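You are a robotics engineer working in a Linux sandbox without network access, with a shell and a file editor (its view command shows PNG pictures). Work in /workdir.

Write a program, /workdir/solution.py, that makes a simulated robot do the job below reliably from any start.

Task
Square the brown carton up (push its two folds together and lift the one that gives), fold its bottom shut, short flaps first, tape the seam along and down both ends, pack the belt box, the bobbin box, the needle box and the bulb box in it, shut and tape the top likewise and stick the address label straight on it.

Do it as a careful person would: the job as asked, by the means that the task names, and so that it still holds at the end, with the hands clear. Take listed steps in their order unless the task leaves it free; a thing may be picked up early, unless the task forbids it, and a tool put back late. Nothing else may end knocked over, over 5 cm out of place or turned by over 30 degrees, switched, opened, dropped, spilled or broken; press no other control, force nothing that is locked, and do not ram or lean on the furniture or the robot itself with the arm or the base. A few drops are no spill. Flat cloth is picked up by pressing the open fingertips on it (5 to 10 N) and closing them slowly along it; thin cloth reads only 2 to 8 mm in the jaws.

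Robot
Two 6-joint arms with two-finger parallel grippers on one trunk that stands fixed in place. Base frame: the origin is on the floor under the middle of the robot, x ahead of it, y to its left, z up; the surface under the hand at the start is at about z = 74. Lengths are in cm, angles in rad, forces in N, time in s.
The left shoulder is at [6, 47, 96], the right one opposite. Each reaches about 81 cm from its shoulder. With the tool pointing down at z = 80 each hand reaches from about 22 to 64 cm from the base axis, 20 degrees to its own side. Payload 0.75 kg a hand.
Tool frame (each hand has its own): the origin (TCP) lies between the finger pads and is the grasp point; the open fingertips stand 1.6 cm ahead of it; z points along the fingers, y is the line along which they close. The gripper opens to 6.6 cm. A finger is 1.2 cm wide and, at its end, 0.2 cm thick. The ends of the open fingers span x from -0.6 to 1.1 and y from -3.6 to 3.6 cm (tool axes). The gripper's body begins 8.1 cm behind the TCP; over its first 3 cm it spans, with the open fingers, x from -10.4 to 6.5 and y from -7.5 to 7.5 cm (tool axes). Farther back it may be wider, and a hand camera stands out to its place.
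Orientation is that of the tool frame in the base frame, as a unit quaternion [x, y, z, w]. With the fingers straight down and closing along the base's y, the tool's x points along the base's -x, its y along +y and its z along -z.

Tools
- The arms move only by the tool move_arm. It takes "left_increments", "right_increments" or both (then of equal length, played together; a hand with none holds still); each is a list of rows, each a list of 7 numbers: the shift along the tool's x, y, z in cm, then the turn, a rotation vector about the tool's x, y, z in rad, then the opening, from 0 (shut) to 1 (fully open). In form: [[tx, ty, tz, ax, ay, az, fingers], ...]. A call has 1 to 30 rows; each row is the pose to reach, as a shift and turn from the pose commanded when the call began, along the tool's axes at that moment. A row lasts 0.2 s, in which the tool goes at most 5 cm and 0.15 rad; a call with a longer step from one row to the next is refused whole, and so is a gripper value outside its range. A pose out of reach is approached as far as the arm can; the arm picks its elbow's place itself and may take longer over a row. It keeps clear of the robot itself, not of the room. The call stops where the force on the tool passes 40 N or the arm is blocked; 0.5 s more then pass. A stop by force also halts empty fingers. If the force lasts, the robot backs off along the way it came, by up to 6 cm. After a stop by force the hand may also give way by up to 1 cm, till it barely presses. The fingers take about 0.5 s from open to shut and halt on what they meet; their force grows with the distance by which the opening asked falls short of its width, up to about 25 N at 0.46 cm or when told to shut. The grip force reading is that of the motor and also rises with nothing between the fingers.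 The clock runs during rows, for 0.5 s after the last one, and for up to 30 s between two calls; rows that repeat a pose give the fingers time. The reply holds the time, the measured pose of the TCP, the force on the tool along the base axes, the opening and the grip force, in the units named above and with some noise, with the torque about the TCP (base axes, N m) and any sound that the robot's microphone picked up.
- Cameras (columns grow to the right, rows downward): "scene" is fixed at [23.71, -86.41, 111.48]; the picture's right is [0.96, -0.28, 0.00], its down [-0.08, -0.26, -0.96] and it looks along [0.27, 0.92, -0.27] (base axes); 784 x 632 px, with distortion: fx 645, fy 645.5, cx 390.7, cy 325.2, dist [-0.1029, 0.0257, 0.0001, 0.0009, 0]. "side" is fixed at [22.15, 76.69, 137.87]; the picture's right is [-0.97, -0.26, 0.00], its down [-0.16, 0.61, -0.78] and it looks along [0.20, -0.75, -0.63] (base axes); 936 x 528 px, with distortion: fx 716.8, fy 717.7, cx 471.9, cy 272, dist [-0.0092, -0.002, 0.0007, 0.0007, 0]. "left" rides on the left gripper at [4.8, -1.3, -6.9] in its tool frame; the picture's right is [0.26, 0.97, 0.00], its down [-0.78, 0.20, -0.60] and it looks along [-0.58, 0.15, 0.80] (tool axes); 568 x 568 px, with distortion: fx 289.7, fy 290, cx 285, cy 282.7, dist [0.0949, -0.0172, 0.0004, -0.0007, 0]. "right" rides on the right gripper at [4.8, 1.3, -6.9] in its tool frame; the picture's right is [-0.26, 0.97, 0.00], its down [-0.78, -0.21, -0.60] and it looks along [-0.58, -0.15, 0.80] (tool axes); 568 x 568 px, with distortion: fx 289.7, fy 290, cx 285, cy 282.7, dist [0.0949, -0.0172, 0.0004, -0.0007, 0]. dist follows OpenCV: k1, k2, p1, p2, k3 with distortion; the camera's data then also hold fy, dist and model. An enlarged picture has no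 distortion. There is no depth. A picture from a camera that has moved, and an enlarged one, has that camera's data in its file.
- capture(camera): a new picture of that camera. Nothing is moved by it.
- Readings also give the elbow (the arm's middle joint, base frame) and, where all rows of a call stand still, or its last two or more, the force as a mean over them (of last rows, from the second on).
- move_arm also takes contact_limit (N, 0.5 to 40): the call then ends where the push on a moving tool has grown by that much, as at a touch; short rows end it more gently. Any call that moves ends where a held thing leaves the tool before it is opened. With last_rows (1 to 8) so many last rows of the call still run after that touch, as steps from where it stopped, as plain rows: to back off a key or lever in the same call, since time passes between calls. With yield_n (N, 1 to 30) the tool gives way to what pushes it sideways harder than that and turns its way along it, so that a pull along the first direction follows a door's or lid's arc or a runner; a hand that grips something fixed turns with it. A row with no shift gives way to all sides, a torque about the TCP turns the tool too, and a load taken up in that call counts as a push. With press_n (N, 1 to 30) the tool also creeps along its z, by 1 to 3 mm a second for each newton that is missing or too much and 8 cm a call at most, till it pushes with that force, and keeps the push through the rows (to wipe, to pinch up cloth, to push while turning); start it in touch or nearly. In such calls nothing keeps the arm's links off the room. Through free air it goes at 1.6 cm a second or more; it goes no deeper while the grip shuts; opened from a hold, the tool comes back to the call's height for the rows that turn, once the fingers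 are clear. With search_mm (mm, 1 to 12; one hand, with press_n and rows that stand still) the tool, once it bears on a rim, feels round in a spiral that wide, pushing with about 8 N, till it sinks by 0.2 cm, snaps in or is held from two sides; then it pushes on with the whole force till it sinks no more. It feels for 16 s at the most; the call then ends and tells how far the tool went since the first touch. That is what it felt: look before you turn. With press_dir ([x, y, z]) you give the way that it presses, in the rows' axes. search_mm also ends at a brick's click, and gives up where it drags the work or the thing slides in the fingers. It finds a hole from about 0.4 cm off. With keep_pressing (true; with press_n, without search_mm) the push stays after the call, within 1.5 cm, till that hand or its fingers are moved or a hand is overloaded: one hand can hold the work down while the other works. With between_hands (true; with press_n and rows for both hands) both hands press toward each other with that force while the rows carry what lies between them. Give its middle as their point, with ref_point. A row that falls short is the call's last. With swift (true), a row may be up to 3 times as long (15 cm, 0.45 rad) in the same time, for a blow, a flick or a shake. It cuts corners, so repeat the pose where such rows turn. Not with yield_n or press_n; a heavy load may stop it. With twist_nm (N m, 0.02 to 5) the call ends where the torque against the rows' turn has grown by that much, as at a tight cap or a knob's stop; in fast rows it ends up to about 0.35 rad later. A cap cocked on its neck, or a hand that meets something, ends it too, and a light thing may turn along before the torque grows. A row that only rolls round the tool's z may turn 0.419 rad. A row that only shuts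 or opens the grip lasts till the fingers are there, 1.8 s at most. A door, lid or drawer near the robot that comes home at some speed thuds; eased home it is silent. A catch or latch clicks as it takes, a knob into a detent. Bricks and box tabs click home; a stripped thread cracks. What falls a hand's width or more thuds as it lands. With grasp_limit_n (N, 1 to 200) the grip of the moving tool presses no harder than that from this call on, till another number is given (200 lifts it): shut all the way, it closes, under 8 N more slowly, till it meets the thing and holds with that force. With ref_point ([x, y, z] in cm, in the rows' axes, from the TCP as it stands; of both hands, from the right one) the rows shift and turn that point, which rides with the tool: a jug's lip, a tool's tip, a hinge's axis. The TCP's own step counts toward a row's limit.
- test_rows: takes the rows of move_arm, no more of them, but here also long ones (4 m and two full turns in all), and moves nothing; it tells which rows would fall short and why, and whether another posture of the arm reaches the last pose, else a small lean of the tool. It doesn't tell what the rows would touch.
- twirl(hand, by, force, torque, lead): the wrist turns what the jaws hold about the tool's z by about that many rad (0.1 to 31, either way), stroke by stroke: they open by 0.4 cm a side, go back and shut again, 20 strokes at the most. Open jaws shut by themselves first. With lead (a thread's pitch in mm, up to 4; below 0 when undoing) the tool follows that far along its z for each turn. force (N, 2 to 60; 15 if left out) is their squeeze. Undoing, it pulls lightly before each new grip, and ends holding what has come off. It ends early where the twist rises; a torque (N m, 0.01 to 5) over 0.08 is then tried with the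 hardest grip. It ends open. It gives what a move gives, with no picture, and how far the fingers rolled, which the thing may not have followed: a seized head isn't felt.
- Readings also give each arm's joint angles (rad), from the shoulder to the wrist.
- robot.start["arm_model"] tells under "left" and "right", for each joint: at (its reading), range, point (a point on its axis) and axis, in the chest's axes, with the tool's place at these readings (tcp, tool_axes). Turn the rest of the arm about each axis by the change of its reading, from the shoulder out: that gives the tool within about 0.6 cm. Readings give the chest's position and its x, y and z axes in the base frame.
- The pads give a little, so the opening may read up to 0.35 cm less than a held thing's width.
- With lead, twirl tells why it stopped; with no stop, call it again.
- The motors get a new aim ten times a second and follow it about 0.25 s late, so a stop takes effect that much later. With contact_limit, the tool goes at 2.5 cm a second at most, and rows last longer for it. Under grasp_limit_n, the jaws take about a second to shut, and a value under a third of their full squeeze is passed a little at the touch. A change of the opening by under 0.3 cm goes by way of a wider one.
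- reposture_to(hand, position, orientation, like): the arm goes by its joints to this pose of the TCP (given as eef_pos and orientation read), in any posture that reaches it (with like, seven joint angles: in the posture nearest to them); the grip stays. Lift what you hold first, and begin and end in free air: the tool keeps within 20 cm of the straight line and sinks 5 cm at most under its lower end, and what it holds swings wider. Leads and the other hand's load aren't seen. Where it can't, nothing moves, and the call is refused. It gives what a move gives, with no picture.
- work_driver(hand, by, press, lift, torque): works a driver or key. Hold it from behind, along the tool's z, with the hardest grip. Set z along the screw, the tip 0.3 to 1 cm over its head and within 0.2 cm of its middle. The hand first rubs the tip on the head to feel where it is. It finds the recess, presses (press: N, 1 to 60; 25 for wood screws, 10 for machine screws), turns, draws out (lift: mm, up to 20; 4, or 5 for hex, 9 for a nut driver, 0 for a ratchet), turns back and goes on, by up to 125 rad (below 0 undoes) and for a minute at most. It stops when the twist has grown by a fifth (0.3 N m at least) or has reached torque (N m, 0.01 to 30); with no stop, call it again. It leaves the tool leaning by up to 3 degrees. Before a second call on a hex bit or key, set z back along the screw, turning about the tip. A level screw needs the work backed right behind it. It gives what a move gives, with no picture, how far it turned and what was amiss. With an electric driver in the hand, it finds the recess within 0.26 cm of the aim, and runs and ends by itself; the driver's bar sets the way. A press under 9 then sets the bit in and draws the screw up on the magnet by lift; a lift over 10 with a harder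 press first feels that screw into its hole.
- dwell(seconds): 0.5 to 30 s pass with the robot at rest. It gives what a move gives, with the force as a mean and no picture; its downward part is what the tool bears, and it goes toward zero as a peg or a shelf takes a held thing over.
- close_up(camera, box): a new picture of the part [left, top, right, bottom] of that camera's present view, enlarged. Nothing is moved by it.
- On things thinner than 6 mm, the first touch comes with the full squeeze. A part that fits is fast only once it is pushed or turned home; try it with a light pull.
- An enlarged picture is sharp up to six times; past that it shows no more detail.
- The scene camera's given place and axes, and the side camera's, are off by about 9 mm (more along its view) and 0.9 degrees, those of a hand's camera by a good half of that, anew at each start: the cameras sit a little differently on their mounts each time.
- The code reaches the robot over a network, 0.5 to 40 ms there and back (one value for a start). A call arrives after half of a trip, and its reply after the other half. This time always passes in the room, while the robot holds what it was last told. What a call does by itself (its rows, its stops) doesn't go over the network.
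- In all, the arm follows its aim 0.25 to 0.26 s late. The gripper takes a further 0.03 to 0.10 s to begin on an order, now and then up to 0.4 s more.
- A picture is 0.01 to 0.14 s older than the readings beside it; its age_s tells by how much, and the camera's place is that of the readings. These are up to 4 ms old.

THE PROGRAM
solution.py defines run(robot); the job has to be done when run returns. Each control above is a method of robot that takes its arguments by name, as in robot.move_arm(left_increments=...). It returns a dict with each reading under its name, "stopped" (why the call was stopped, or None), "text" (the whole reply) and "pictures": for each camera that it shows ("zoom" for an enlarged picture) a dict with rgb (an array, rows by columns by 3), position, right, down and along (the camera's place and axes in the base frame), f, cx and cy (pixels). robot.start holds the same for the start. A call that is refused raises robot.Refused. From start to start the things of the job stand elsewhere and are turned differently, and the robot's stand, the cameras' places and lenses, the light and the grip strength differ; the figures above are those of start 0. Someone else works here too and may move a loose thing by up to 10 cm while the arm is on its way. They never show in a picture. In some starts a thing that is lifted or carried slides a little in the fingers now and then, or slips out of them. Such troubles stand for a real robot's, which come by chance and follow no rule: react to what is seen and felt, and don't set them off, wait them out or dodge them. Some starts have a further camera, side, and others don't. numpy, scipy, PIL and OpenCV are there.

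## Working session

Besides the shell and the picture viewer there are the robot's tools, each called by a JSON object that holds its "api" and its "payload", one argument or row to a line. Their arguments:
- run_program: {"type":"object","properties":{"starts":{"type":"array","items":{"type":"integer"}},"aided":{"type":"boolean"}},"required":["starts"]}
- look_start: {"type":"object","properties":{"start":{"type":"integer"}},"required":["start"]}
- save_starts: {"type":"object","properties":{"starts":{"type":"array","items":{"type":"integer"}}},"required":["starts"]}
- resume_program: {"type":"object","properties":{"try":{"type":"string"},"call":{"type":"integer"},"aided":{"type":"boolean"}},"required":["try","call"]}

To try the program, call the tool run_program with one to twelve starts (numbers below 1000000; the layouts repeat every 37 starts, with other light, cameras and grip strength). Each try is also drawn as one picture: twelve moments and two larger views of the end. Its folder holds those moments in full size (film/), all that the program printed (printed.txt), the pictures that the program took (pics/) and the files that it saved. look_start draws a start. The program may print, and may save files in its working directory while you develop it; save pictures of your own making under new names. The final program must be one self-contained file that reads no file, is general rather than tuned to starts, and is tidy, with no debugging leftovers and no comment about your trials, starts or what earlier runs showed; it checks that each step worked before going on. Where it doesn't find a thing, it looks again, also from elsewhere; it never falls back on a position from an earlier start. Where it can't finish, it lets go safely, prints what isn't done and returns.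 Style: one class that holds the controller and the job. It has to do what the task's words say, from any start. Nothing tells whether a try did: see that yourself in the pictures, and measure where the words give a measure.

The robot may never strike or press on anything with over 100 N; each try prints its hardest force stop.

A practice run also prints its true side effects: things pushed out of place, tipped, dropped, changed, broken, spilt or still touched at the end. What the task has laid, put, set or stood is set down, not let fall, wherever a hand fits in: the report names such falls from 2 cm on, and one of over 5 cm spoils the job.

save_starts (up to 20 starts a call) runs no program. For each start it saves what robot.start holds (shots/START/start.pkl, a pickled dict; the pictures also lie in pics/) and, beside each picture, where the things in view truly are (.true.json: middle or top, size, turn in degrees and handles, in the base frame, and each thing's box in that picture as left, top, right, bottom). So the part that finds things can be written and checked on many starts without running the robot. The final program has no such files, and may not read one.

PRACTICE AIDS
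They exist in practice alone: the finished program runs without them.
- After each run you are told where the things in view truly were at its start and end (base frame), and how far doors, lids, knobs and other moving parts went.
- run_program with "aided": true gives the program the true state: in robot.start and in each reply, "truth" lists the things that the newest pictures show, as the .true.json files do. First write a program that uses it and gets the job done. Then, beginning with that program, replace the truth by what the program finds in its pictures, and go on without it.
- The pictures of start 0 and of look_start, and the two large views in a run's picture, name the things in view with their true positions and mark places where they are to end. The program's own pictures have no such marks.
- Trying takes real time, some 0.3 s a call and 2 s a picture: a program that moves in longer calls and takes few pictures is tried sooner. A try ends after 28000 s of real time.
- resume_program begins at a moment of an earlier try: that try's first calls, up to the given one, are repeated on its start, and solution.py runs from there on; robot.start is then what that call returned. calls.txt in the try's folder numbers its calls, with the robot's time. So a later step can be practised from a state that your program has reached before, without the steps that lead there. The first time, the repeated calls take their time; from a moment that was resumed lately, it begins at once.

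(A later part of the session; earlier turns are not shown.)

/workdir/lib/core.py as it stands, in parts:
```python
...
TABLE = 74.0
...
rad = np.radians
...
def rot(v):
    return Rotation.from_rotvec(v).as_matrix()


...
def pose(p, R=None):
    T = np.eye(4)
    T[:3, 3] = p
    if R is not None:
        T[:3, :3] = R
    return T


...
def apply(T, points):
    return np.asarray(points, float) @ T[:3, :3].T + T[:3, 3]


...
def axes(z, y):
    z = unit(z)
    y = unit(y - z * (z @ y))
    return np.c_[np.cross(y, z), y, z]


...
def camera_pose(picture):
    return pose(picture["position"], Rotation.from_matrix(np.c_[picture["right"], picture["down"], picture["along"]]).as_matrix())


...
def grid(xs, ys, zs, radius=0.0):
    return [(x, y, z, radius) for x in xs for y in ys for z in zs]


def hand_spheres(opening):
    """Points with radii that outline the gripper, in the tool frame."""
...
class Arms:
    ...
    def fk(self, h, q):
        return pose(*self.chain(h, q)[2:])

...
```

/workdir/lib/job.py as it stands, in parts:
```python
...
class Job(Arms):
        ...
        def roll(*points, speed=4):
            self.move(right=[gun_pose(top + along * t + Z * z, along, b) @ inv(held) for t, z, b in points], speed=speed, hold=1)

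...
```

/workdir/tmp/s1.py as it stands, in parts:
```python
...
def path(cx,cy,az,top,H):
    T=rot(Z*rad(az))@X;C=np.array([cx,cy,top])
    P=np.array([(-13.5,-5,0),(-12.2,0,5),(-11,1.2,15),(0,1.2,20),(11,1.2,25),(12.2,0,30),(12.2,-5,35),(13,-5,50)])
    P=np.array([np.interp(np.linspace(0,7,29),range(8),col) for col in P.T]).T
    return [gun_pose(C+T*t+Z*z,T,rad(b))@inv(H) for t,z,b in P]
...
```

{"api": "run_program", "payload": {
  "starts": [0,7],
  "aided": true
}}

```text
start 0: the program ran to its end; ended at 171 s after 171 calls; force stops 0; side effects: none; picture: runs/066_start0/film.png
truly, at the start (base frame, cm): brown carton middle [46.5, 1.4, 74.2], turned -87.0 degrees; belt box middle [52.2, 27.6, 75.9], turned -84.0 degrees; brown carton inside top [42.0, 1.1, 81.8], turned -87.0 degrees; bobbin box middle [43.8, 26.5, 75.8], turned -89.0 degrees; needle box middle [33.5, 30.6, 75.6], turned 2.0 degrees; bulb box middle [34.1, 22.1, 76.1], turned 7.0 degrees; address label middle [67.2, -27.2, 81.5], turned -101.0 degrees; brown carton back bottom flap middle [38.5, -14.1, 75.1], turned to 0.0 degrees (shut 90.0, open 0.0); brown carton right bottom flap middle [39.0, -17.6, 74.4], turned to -0.0 degrees (shut 90.0, open 0.0); brown carton back wall middle [47.3, -13.6, 75.1], turned to 178.0 degrees (shut 90.0, open 0.0); brown carton front bottom flap middle [37.6, 0.9, 74.2], turned to 0.0 degrees (shut 90.0, open 0.0); brown carton right wall middle [47.5, -17.1, 74.4], turned to 2.0 degrees (shut 90.0, open 0.0); brown carton left bottom flap middle [37.8, 4.4, 74.8], turned to 0.0 degrees (shut 90.0, open 0.0); order tray middle [42.3, 26.9, 74.6], turned -86.0 degrees; brown carton left wall middle [46.3, 4.9, 74.8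], turned to 2.0 degrees (shut 90.0, open 0.0); brown carton back top flap middle [56.2, -13.1, 75.1], turned to 0.0 degrees (shut 90.0, open 0.0)
truly, at the end (base frame, cm): brown carton middle [46.5, 1.4, 74.2], turned -87.0 degrees; belt box middle [52.2, 27.6, 75.9], turned -84.0 degrees; brown carton inside top [42.0, 1.1, 81.8], turned -87.0 degrees; bobbin box middle [43.8, 26.5, 75.8], turned -89.0 degrees; needle box middle [33.5, 30.6, 75.6], turned 2.0 degrees; bulb box middle [34.1, 22.1, 76.1], turned 7.0 degrees; address label middle [67.2, -27.2, 81.5], turned -101.0 degrees; brown carton back top flap middle [56.2, -13.1, 75.1], turned to 0.0 degrees (shut 90.0, open 0.0); brown carton back wall middle [47.3, -13.6, 75.1], turned to 178.0 degrees (shut 90.0, open 0.0); brown carton right top flap middle [56.0, -16.6, 74.4], turned to -0.0 degrees (shut 90.0, open 0.0); brown carton right wall middle [47.5, -17.1, 74.4], turned to 2.0 degrees (shut 90.0, open 0.0); brown carton back bottom flap middle [38.5, -14.1, 75.1], turned to 0.0 degrees (shut 90.0, open 0.0); brown carton front top flap middle [55.3, 1.9, 74.2], turned to 0.0 degrees (shut 90.0, open 0.0); brown carton right bottom flap middle [39.0, -17.6, 74.4], turned to -0.0 degrees (shut 90.0, open 0.0); brown carton left top flap middle [54.7, 5.3, 74.8], turned to 0.0 degrees (shut 90.0, open 0.0); brown carton left wall middle [46.3, 4.9, 74.8], turned to 2.0 degrees (shut 90.0, open 0.0)
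truly, parts that move: brown carton back bottom flap turns from 90 (shut) to 0 (open) degrees: 0 at the start, 0 to 0 on the way, 0 at the end; brown carton right bottom flap turns from 90 (shut) to 0 (open) degrees: -0 at the start, -0 to -0 on the way, -0 at the end; brown carton back wall turns from 90 (shut) to 0 (open) degrees: 178 at the start, 178 to 178 on the way, 178 at the end; brown carton front bottom flap turns from 90 (shut) to 0 (open) degrees: 0 at the start, 0 to 0 on the way, 0 at the end; brown carton right wall turns from 90 (shut) to 0 (open) degrees: 2 at the start, 2 to 2 on the way, 2 at the end; brown carton left bottom flap turns from 90 (shut) to 0 (open) degrees: 0 at the start, 0 to 0 on the way, 0 at the end; brown carton left wall turns from 90 (shut) to 0 (open) degrees: 2 at the start, 2 to 2 on the way, 2 at the end; brown carton back top flap turns from 90 (shut) to 0 (open) degrees: 0 at the start, 0 to 0 on the way, 0 at the end

start 7: the program ran to its end; ended at 165 s after 172 calls; force stops 0; side effects: none; picture: runs/066_start7/film.png
truly, at the start (base frame, cm): brown carton middle [43.9, -7.6, 74.2], turned -75.0 degrees; belt box middle [53.8, 17.5, 75.9], turned -87.0 degrees; brown carton inside top [39.6, -8.7, 81.8], turned -75.0 degrees; bobbin box middle [45.3, 16.8, 75.8], turned -92.0 degrees; needle box middle [35.2, 21.3, 75.6], turned -1.0 degrees; bulb box middle [35.4, 12.8, 76.1], turned 4.0 degrees; address label middle [67.2, -35.8, 81.5], turned -83.0 degrees; brown carton front bottom flap middle [35.3, -9.8, 74.2], turned to 0.0 degrees (shut 90.0, open 0.0); brown carton left bottom flap middle [34.8, -6.3, 74.8], turned to 0.0 degrees (shut 90.0, open 0.0); brown carton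 back bottom flap middle [39.1, -24.3, 75.1], turned to 0.0 degrees (shut 90.0, open 0.0); brown carton left wall middle [43.0, -4.2, 74.8], turned to 2.0 degrees (shut 90.0, open 0.0); brown carton right bottom flap middle [40.3, -27.6, 74.4], turned to -0.0 degrees (shut 90.0, open 0.0); brown carton back wall middle [47.7, -22.1, 75.1], turned to 178.0 degrees (shut 90.0, open 0.0); brown carton left top flap middle [51.3, -2.0, 74.8], turned to 0.0 degrees (shut 90.0, open 0.0); brown carton front top flap middle [52.5, -5.3, 74.2], turned to 0.0 degrees (shut 90.0, open 0.0); brown carton back top flap middle [56.3, -19.9, 75.1], turned to 0.0 degrees (shut 90.0, open 0.0)
truly, at the end (base frame, cm): brown carton middle [43.9, -7.6, 74.2], turned -75.0 degrees; belt box middle [53.8, 17.5, 75.9], turned -87.0 degrees; brown carton inside top [39.6, -8.7, 81.8], turned -75.0 degrees; bobbin box middle [45.3, 16.8, 75.8], turned -92.0 degrees; needle box middle [35.2, 21.3, 75.6], turned -1.0 degrees; bulb box middle [35.4, 12.8, 76.1], turned 4.0 degrees; address label middle [67.2, -35.8, 81.5], turned -83.0 degrees; brown carton back bottom flap middle [39.1, -24.3, 75.1], turned to 0.0 degrees (shut 90.0, open 0.0); brown carton right bottom flap middle [40.3, -27.6, 74.4], turned to -0.0 degrees (shut 90.0, open 0.0); brown carton front bottom flap middle [35.3, -9.8, 74.2], turned to 0.0 degrees (shut 90.0, open 0.0); brown carton back wall middle [47.7, -22.1, 75.1], turned to 178.0 degrees (shut 90.0, open 0.0); brown carton left bottom flap middle [34.8, -6.3, 74.8], turned to 0.0 degrees (shut 90.0, open 0.0); brown carton left wall middle [43.0, -4.2, 74.8], turned to 2.0 degrees (shut 90.0, open 0.0); order tray middle [43.8, 17.3, 74.6], turned -89.0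 degrees; brown carton back top flap middle [56.3, -19.9, 75.1], turned to 0.0 degrees (shut 90.0, open 0.0); red tape gun middle [45.2, -51.6, 76.9], turned -4.0 degrees
truly, parts that move: brown carton front bottom flap turns from 90 (shut) to 0 (open) degrees: 0 at the start, 0 to 0 on the way, 0 at the end; brown carton left bottom flap turns from 90 (shut) to 0 (open) degrees: 0 at the start, 0 to 0 on the way, 0 at the end; brown carton back bottom flap turns from 90 (shut) to 0 (open) degrees: 0 at the start, 0 to 0 on the way, 0 at the end; brown carton left wall turns from 90 (shut) to 0 (open) degrees: 2 at the start, 2 to 2 on the way, 2 at the end; brown carton right bottom flap turns from 90 (shut) to 0 (open) degrees: -0 at the start, -0 to -0 on the way, -0 at the end; brown carton back wall turns from 90 (shut) to 0 (open) degrees: 178 at the start, 178 to 178 on the way, 178 at the end; brown carton left top flap turns from 90 (shut) to 0 (open) degrees: 0 at the start, 0 to 0 on the way, 0 at the end; brown carton front top flap turns from 90 (shut) to 0 (open) degrees: 0 at the start, 0 to 0 on the way, 0 at the end
   joint miss right [ 1.07  0.22  1.56 -0.43  1.31  1.16] [ 1.36  0.29  1.55 -0.73  1.59 -0.5 ]
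```

```bash
cd /workdir
python - <<'E'
import pickle,cv2,numpy as np
st,log=pickle.load(open('runs/066_start7/views.pkl','rb'))
ims=[cv2.resize(l[3]['rgb'][...,::-1],(378,378),interpolation=cv2.INTER_AREA) for l in log[::6]][:14]
ims.append(cv2.resize(st['pictures']['scene']['rgb'][...,::-1],(378,378)))
cv2.imwrite('tmp/m.png',np.vstack([np.hstack(ims[i:i+5]) for i in(0,5,10)]))
print({k:v for k,v in log[0][3].items() if k!='rgb'})
for t in st['truth']:
    if 'carton' in t['name']: print({k:v for k,v in t.items() if k not in('box','moves','shut_open','handles')})
E
```

```text
{'position': array([ 27.09,  -2.38, 104.95]), 'right': array([ 0.1445,  0.9449, -0.2937]), 'down': array([0.6138, 0.1472, 0.7757]), 'along': array([ 0.7761, -0.2924, -0.5587]), 'f': 289.7, 'cx': 285.0, 'cy': 282.7, 'fy': 290.0, 'dist': array([ 0.0949, -0.0172,  0.0004, -0.0007,  0.    ]), 'model': 'radial', 'age_s': 0.049}
{'name': 'brown carton', 'centre': [43.9, -7.6, 74.2], 'size': [22.0, 10.1, 0.4], 'yaw': -75.0, 'tilt': 0, 'foot_top_z': [74.0, 74.3]}
{'name': 'brown carton inside', 'top': [39.6, -8.7, 81.8], 'size': [20.8, 13.8], 'yaw': -75.0}
{'name': 'brown carton front bottom flap', 'centre': [35.3, -9.8, 74.2], 'axis': [-0.25, 0.97, 0.0], 'pivot': [39.0, -8.8, 74.2], 'now': 0.0}
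{'name': 'brown carton left bottom flap', 'centre': [34.8, -6.3, 74.8], 'axis': [0.25, -0.97, 0.03], 'pivot': [38.5, -5.3, 74.8], 'now': 0.0}
{'name': 'brown carton back bottom flap', 'centre': [39.1, -24.3, 75.1], 'axis': [0.25, -0.97, 0.0], 'pivot': [42.8, -23.4, 75.1], 'now': 0.0}
{'name': 'brown carton left wall', 'centre': [43.0, -4.2, 74.8], 'axis': [-0.97, -0.25, 0.0], 'pivot': [44.9, -11.4, 74.9], 'now': 2.0}
{'name': 'brown carton right bottom flap', 'centre': [40.3, -27.6, 74.4], 'axis': [-0.25, 0.97, -0.03], 'pivot': [44.0, -26.7, 74.4], 'now': -0.0}
{'name': 'brown carton back wall', 'centre': [47.7, -22.1, 75.1], 'axis': [-0.97, -0.25, 0.0], 'pivot': [50.4, -32.7, 74.9], 'now': 178.0}
{'name': 'brown carton left top flap', 'centre': [51.3, -2.0, 74.8], 'axis': [-0.25, 0.97, -0.03], 'pivot': [47.6, -3.0, 74.8], 'now': 0.0}
{'name': 'brown carton front top flap', 'centre': [52.5, -5.3, 74.2], 'axis': [0.25, -0.97, 0.0], 'pivot': [48.8, -6.3, 74.2], 'now': 0.0}
{'name': 'brown carton back top flap', 'centre': [56.3, -19.9, 75.1], 'axis': [-0.25, 0.97, 0.0], 'pivot': [52.6, -20.8, 75.1], 'now': 0.0}
```

View /workdir/tmp/m.png

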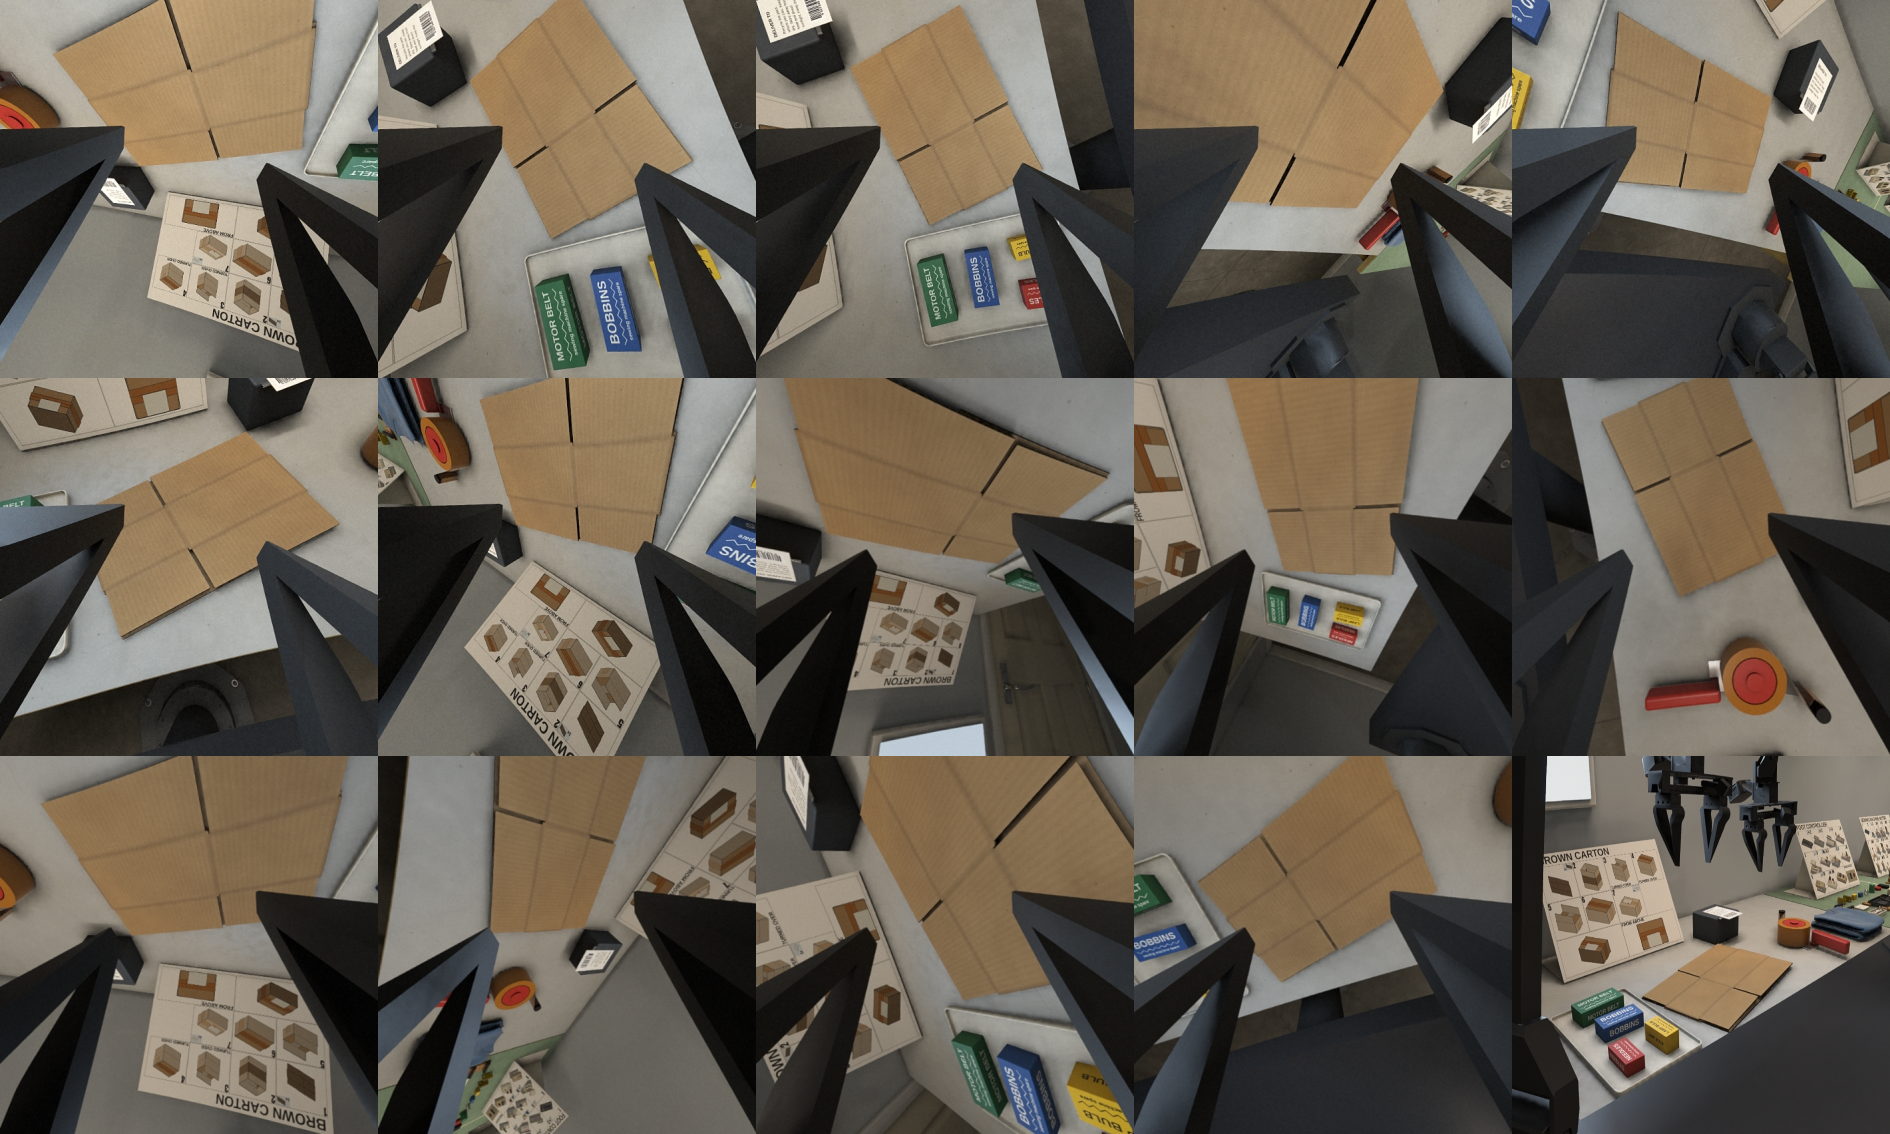

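```bash
cd /workdir; python - <<'E'
import pickle,cv2,numpy as np
st,log=pickle.load(open('runs/066_start7/views.pkl','rb'));st0,log0=pickle.load(open('runs/066_start0/views.pkl','rb'))
o=[]
for L in(log0,log):
  for h in('left','right'):
    a=np.array([cv2.undistort(l[3]['rgb'],np.array([[l[3]['f'],0,l[3]['cx']],[0,l[3]['fy'],l[3]['cy']],[0,0,1]]),l[3]['dist']) for l in L if l[0]==h]);o.append(np.median(a,0).astype(np.uint8)[...,::-1])
M=np.hstack(o).copy()
for k in range(4):
  for v in range(0,568,50):
    for u in range(0,568,50): cv2.circle(M,(k*568+u,v),1,(0,255,255),-1)
cv2.imwrite('tmp/m.png',cv2.resize(M,None,fx=.85,fy=.85,interpolation=cv2.INTER_AREA))
for s in range(0,40,4):
    p=pickle.load(open(f'shots/{s}/start.pkl','rb'))['pictures'];print(s,[(k,v['rgb'].shape[:2],v['f']) for k,v in p.items()])
E
```

```text
0 [('scene', (632, 784), 645.0), ('right', (568, 568), 289.7), ('left', (568, 568), 289.7), ('side', (528, 936), 716.8)]
4 [('scene', (632, 784), 782.1), ('right', (568, 568), 289.7), ('left', (568, 568), 289.7), ('side', (528, 936), 711.5)]
8 [('scene', (632, 784), 643.5), ('right', (568, 568), 289.7), ('left', (568, 568), 289.7), ('side', (528, 936), 672.3)]
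12 [('scene', (632, 784), 782.1), ('right', (568, 568), 289.7), ('left', (568, 568), 289.7), ('side', (528, 936), 716.8)]
16 [('scene', (632, 784), 729.6), ('right', (568, 568), 289.7), ('left', (568, 568), 289.7), ('side', (528, 936), 641.9)]
20 [('scene', (632, 784), 778.7), ('right', (568, 568), 289.7), ('left', (568, 568), 289.7), ('side', (528, 936), 685.2)]
24 [('scene', (632, 784), 612.6), ('right', (568, 568), 289.7), ('left', (568, 568), 289.7), ('side', (528, 936), 716.8)]
28 [('scene', (632, 784), 782.1), ('right', (568, 568), 289.7), ('left', (568, 568), 289.7), ('side', (528, 936), 630.5)]
32 [('scene', (632, 784), 782.1), ('right', (568, 568), 289.7), ('left', (568, 568), 289.7), ('side', (528, 936), 646.4)]
36 [('scene', (632, 784), 658.5), ('right', (568, 568), 289.7), ('left', (568, 568), 289.7), ('side', (528, 936), 716.8)]
```

View /workdir/tmp/m.png

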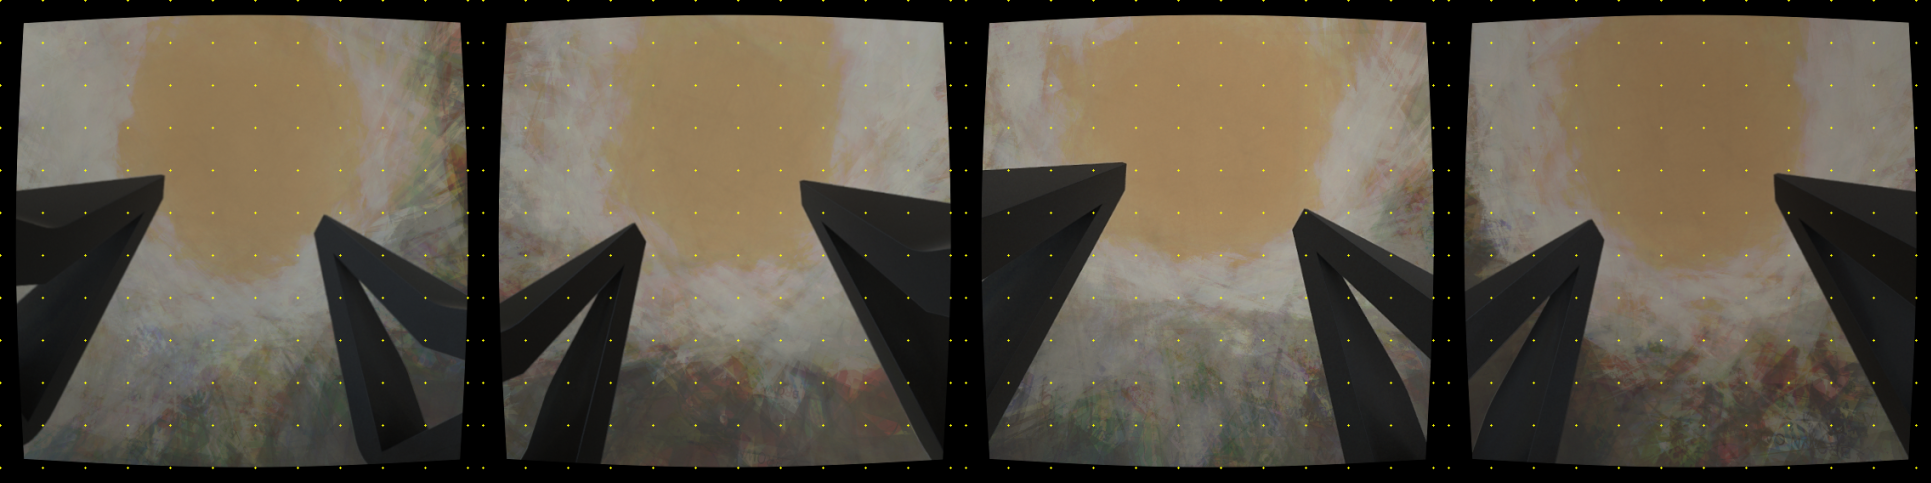

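```bash
cd /workdir; cat > lib/see.py <<'E'
from core import *
from scipy.ndimage import map_coordinates

HALF = np.array([11.17, 7.67])
HINGE = (4.75, 5.1)
FLAP, BOARD = 7.5, 0.35
CUBE = np.array([(x, y, z) for x in (-1, 1) for y in (-1, 1) for z in (-1, 1)], float)
CUBE_EDGES = np.array([(i, j) for i in range(8) for j in range(i) if np.abs(CUBE[i] - CUBE[j]).sum() == 2])
# hue's middle and half width in degrees, least saturation
COLOURS = {"brown": (31, 15, 0.28), "red": (0, 16, 0.42), "green": (145, 35, 0.25), "blue": (218, 22, 0.36), "yellow": (48, 10, 0.55)}


def frame(xy, azimuth, z):
    return pose([xy[0], xy[1], z], rot(Z * rad(azimuth)))


def heading(T):
    return np.degrees(np.arctan2(T[1, 0], T[0, 0]))


def corners(solids):
    return np.array([apply(T, CUBE * half) for T, half in solids])


def carton_parts(K, upper=(0, 0), lower=0, skew=90):
    """Walls and flaps as blocks. K is in the sleeve's middle, x along the long walls, z through it toward the upper flaps;
    upper holds the angles of the short and the long ones, or of all four; the lower ones stand straight at 0 or are shut at 90."""
    d, h = 7.5 * np.cos(rad(skew)), 7.5 * np.sin(rad(skew))
    ring = np.array([[11 + d, -h, 0], [11 - d, h, 0], [-11 - d, h, 0], [-11 + d, -h, 0]])
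    parts = {}
    for i, (a, b) in enumerate(zip(ring, np.roll(ring, -1, 0))):
        kind, width = i % 2, np.linalg.norm(b - a)
        out = np.cross(b - a, Z) / width
        middle, name = (a + b + out * BOARD) / 2, f"carton {('short', 'long')[kind]} %s {i}"
        parts[name % "wall"] = K @ pose(middle, axes(Z, out)), np.array([width / 2, BOARD / 2, HINGE[kind]])
        for part, up, f in (("flap", Z, rad(upper[i % len(upper)])), ("foot", -Z, rad(lower))):
            along = up * np.cos(f) - out * np.sin(f)
            parts[name % part] = (K @ pose(middle + up * HINGE[kind] + along * FLAP / 2, axes(along, out * np.cos(f) + up * np.sin(f))),
                                  np.array([width - FLAP_INSET[kind], BOARD, FLAP]) / 2)
    return parts


FLAP_INSET = [0.7, 0.4]


def lying(x, y, azimuth, skew):
    """The frame of the carton that lies on a long wall; x, y is that wall's middle, the azimuth points to the top flaps."""
    return frame((x, y), azimuth, TABLE + BOARD) @ pose([0, -7.5 * np.cos(rad(skew)), 7.5 * np.sin(rad(skew))], np.c_[Y, Z, X])


def project(view, points, T=None):
    T = view["pose"] if T is None else T
    p = (np.asarray(points, float) - T[:3, 3]) @ T[:3, :3]
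    return p[..., :2] / np.maximum(p[..., 2:], 0.5) * view["focal"] + view["centre"]


def silhouette(view, bodies, T=None):
    """The mask that convex bodies, given by their corners, cover in a view."""
    mask = np.zeros(view["rgb"].shape[:2], np.uint8)
    for outline in project(view, bodies, T):
        cv2.fillConvexPoly(mask, cv2.convexHull(np.round(np.clip(outline, -3e4, 3e4) * 16).astype(np.int32)), 1, shift=4)
    return mask


def sample(image, uv, outside=0.0, order=1):
    return map_coordinates(image, [uv[..., 1], uv[..., 0]], order=order, cval=outside, output=np.float32)


def colour_map(view, colour):
    """How much each pixel looks like a colour, from 0 to 1."""
    if colour not in view:
        rgb = cv2.GaussianBlur(view["rgb"].astype(np.float32) / view["white"], (0, 0), 0.8)
        hue, saturation, value = cv2.split(cv2.cvtColor(rgb, cv2.COLOR_RGB2HSV))
        middle, width, least = COLOURS[colour]
        view[colour] = (np.clip((width - np.abs((hue - middle + 180) % 360 - 180)) / 6 + 0.5, 0, 1)
                        * np.clip((saturation * value / (value + 0.04) - least) / 0.2 + 0.5, 0, 1) * ~view["hidden"])
    return view[colour]


def outline_matches(view, bodies, colour, reach, T=None):
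    """Points on the outline of blocks, as edge and share along it, with the nearest border of the colour and its normal."""
    ends = project(view, bodies, T)[:, CUBE_EDGES].reshape(-1, 2, 2)
    lengths = np.linalg.norm(ends[:, 1] - ends[:, 0], axis=1)
    counts = np.minimum(lengths // 7, 30).astype(int)
    edge = np.repeat(np.arange(len(ends)), counts)
    share = (np.arange(len(edge)) - np.repeat(np.cumsum(counts) - counts, counts) + 0.5) / counts[edge]
    along = (ends[:, 1] - ends[:, 0])[edge]
    uv, normal = ends[edge, 0] + along * share[:, None], along[:, ::-1] * [1, -1] / lengths[edge, None]
    mask = cv2.morphologyEx(silhouette(view, bodies, T), cv2.MORPH_CLOSE, np.ones((7, 7), np.uint8))
    side = sample(mask, uv - normal * 1.6, 1, 0) - sample(mask, uv + normal * 1.6, 1, 0)
    keep = (side != 0) & (sample(view["hidden"], uv, 1, 0) == 0)
    edge, share, uv, normal = edge[keep], share[keep], uv[keep], normal[keep] * side[keep, None]
    steps = np.arange(-reach - 2, reach + 2.1, 0.5)
    rays = uv[:, None] + normal[:, None] * steps[:, None]
    profile, blind = sample(colour_map(view, colour), rays), sample(view["hidden"], rays, 1, 0)
    fall = (profile[:, :-8] - profile[:, 8:]) * (1 - np.maximum(blind[:, :-8], blind[:, 8:]))
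    best = (fall * (1 - 0.3 * np.abs(steps[4:-4]) / reach)).argmax(1)
    near = np.maximum(fall - 0.2, 0) * (np.abs(np.arange(fall.shape[1]) - best[:, None]) <= 6)
    found = fall[np.arange(len(best)), best] > 0.45
    border = uv + normal * (near @ steps[4:-4] / (near.sum(1) + 1e-9))[:, None]
    return edge[found], share[found], border[found], normal[found], len(found)


def fit_outline(views, shape, guess, spread, colour, cameras=None, reaches=(30, 16, 8, 4)):
    """Adjusts numbers till the outline of shape(numbers) lies on the colour's border in all views.
    Gives the numbers and, for each view, how many outline points agree and how many were in sight."""
    x = guess = np.array(guess, float)
    cameras = cameras or (lambda x: [view["pose"] for view in views])
    for reach in reaches:
        bodies = corners(shape(x))
        matches = [outline_matches(view, bodies, colour, reach, T) for view, T in zip(views, cameras(x))]

        def misses(x):
            ends = corners(shape(x))[:, CUBE_EDGES].reshape(-1, 2, 3)
            return [((project(view, ends[edge, 0] + (ends[edge, 1] - ends[edge, 0]) * share[:, None], T) - border) * normal).sum(1)
                    for view, T, (edge, share, border, normal, _) in zip(views, cameras(x), matches)]

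        miss = np.concatenate(misses(x))
        slope = np.array([(np.concatenate(misses(x + d)) - miss) / 1e-3 for d in np.diag(spread) * 1e-3]).T
        step, scale = np.zeros(len(x)), reach / 4
        for attempt in range(8):
            weight = 1 / (1 + ((miss + slope @ step) / (scale * max(4 - attempt, 1))) ** 2) / (3 * scale) ** 2
            step = -np.linalg.solve((slope.T * weight) @ slope + np.eye(len(x)), (slope.T * weight) @ miss + (x - guess) / spread)
        x = x + step * spread
    return x, np.array([((np.abs(miss) < 2).sum(), match[4]) for miss, match in zip(misses(x), matches)])


class Eyes(Arms):
    def develop(self, camera, picture, q=None, opening=1.0):
        """A picture without distortion, with its camera's pose and the parts that the fingers hide."""
        focal, centre = np.array([picture["f"], picture.get("fy", picture["f"])]), np.array([picture["cx"], picture["cy"]])
        lens = np.array([[focal[0], 0, centre[0]], [0, focal[1], centre[1]], [0, 0, 1]]), np.array(picture.get("dist", np.zeros(5)), float)
        view = {"camera": camera, "rgb": cv2.undistort(picture["rgb"], *lens), "focal": focal, "centre": centre, "joints": q}
        hidden = (cv2.undistort(np.full(picture["rgb"].shape[:2], 255, np.uint8), *lens) < 255).astype(np.uint8)
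        if camera in HANDS:
            view["pose"] = self.fk(camera, q + self.offset[camera]) @ self.mount[camera]
            points = hand_spheres(opening)[:40, :3]
            fingers = np.array([points[points[:, 1] * s > 0] + Y * s * 0.01 for s in (-1, 1)])
            hidden |= cv2.dilate(silhouette(view, fingers, self.mount[camera]), cv2.getStructuringElement(cv2.MORPH_ELLIPSE, (31, 31)))
        else:
            view["pose"] = self.mount.get(camera, camera_pose(picture))
        view["hidden"] = cv2.dilate(hidden, np.ones((5, 5), np.uint8)) > 0
        table = sample(view["rgb"].astype(np.float32).reshape(len(hidden), -1)[:, 0::3], np.zeros((1, 2)))
        spots = project(view, np.array(grid(np.arange(29, 62, 1.5), np.arange(-50, 45, 1.5), (TABLE,)))[:, :3]).round().astype(int)
        spots = spots[sample(view["hidden"], spots, 1, 0) == 0]
        seen = view["rgb"][spots[:, 1], spots[:, 0]].astype(np.float32)
        seen = seen[(np.ptp(seen, axis=1) < 0.24 * seen.max(1)) & (seen.max(1) > 70)]
        if len(seen) > 60 and camera not in self.white:
            self.white[camera] = np.median(seen, 0)
        view["white"] = self.white.get(camera, np.full(3, 150, np.float32))
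        return view
E
sed -i '/table = sample(view/d' lib/see.py
cat > tmp/c1.py <<'E'
import sys,pickle,time; sys.path.insert(0,'/workdir/lib')
from see import *
import see
np.set_printoptions(precision=2,suppress=True,linewidth=200)
def load(s):
    st,log=pickle.load(open(f'/workdir/runs/066_start{s}/views.pkl','rb'))
    class R: start=st
    c=Eyes(R);c.white={}
    return c,st,[dict(c.develop(h,p,q),drift=d) for h,q,d,p in log]
def draw(v,bodies,colour='brown',T=None):
    im=v['rgb'][...,::-1].copy();im[v['hidden']]//=2
    e=cv2.Canny((colour_map(v,colour)>.5).astype(np.uint8)*255,50,100)>0;im[e]=(255,0,0)
    e=cv2.Canny(silhouette(v,bodies,T)*255,50,100)>0;im[e]=(0,255,0);return im
TRUE={0:(46.5,1.4,3.3),7:(43.9,-7.6,14.7)}
if __name__=='__main__':
  for s in(0,7):
    c,st,V=load(s);print(c.white)
    shape=lambda x:carton_parts(lying(*x[:3],2)).values()
    def cams(x):
        m={h:c.mount[h]@pose(x[9+12*i:12+12*i],rot(x[12+12*i:15+12*i])) for i,h in enumerate(HANDS)};o={h:x[3+12*i:9+12*i] for i,h in enumerate(HANDS)}
        return [c.fk(v['camera'],v['joints']+o[v['camera']])@m[v['camera']] for v in V]
    arm=np.r_[rad([1.2,1,1,2,3,3]),[.4]*3,rad([.5]*3)]
    t=time.time();x,q=fit_outline(V,shape,np.r_[np.array(TRUE[s])+[1,1,2],np.zeros(24)],np.r_[3,3,5,arm,arm],'brown',cams,(40,30,16,8,4,4));print(time.time()-t)
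    print(x[:3],TRUE[s],q.sum(0))
    for i in(0,1):print(np.degrees(x[3+12*i:9+12*i]),x[9+12*i:12+12*i],np.degrees(x[12+12*i:15+12*i]))
    print((q[:,0]/q[:,1]).round(1));pickle.dump((x,cams(x)),open(f'/workdir/tmp/c1_{s}.pkl','wb'))
    B=corners(shape(x));ims=[draw(v,B,T=T) for v,T in list(zip(V,cams(x)))[::14]]
    cv2.imwrite('/workdir/tmp/m.png',np.vstack([np.hstack(ims[:3]),np.hstack(ims[3:6])]))
E
python tmp/c1.py
```

```text
{'left': array([164., 161., 150.], dtype=float32), 'right': array([154., 157., 152.], dtype=float32)}
2.3332173824310303
[48.14 -4.16  4.84] (46.5, 1.4, 3.3) [ 1694 10035]
[-1.26 -3.74 -0.91  2.34  2.12  1.67] [-0.38  0.51 -0.17] [0.37 0.25 0.19]
[-3.58 -0.97  1.01  0.85  3.16 -7.26] [ 0.05 -0.42 -0.34] [0.1  0.55 0.15]
[0.4 0.4 0.5 0.1 0.  0.  0.2 0.5 0.5 0.1 0.1 0.  0.  0.  0.6 0.1 0.2 0.1 0.3 0.1 0.  0.  0.  0.  0.3 0.3 0.3 0.  0.3 0.3 0.2 0.5 0.4 0.3 0.2 0.1 0.1 0.  0.1 0.  0.2 0.2 0.2 0.2 0.5 0.1 0.1 0.  0.
 0.  0.1 0.  0.  0.4 0.  0.5 0.2 0.  0.3 0.1 0.  0.2 0.  0.  0.3 0.1 0.  0.  0.  0.2 0.  0.  0.2 0.4 0.3 0.  0.  0.1 0.1 0.  0.2 0.2 0.  0. ]
{'left': array([181., 176., 165.], dtype=float32), 'right': array([134., 132., 124.], dtype=float32)}
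2.052927255630493
[ 48.24 -14.55  17.72] (43.9, -7.6, 14.7) [2224 9971]
[-1.66 -4.96 -0.28 -1.41  2.44  2.83] [0.05 0.63 0.16] [ 0.14 -0.41 -0.41]
[-5.48 -0.23  1.52 -3.03  0.21 -9.86] [-0.76 -0.2   0.69] [-1.3   0.28 -0.01]
[0.4 0.2 0.2 0.  0.5 0.3 0.5 0.4 0.  0.5 0.2 0.4 0.4 0.3 0.4 0.4 0.3 0.3 0.3 0.4 0.4 0.4 0.6 0.1 0.5 0.6 0.2 0.2 0.2 0.3 0.3 0.5 0.5 0.1 0.2 0.3 0.3 0.4 0.3 0.2 0.2 0.6 0.  0.  0.2 0.2 0.2 0.  0.3
 0.  0.1 0.  0.2 0.  0.1 0.2 0.  0.4 0.1 0.2 0.3 0.2 0.  0.  0.1 0.2 0.  0.  0.  0.1 0.2 0.1 0.  0.2 0.1 0.2 0.1 0.1 0.  0.2 0.1 0.1 0.1 0.2]
```

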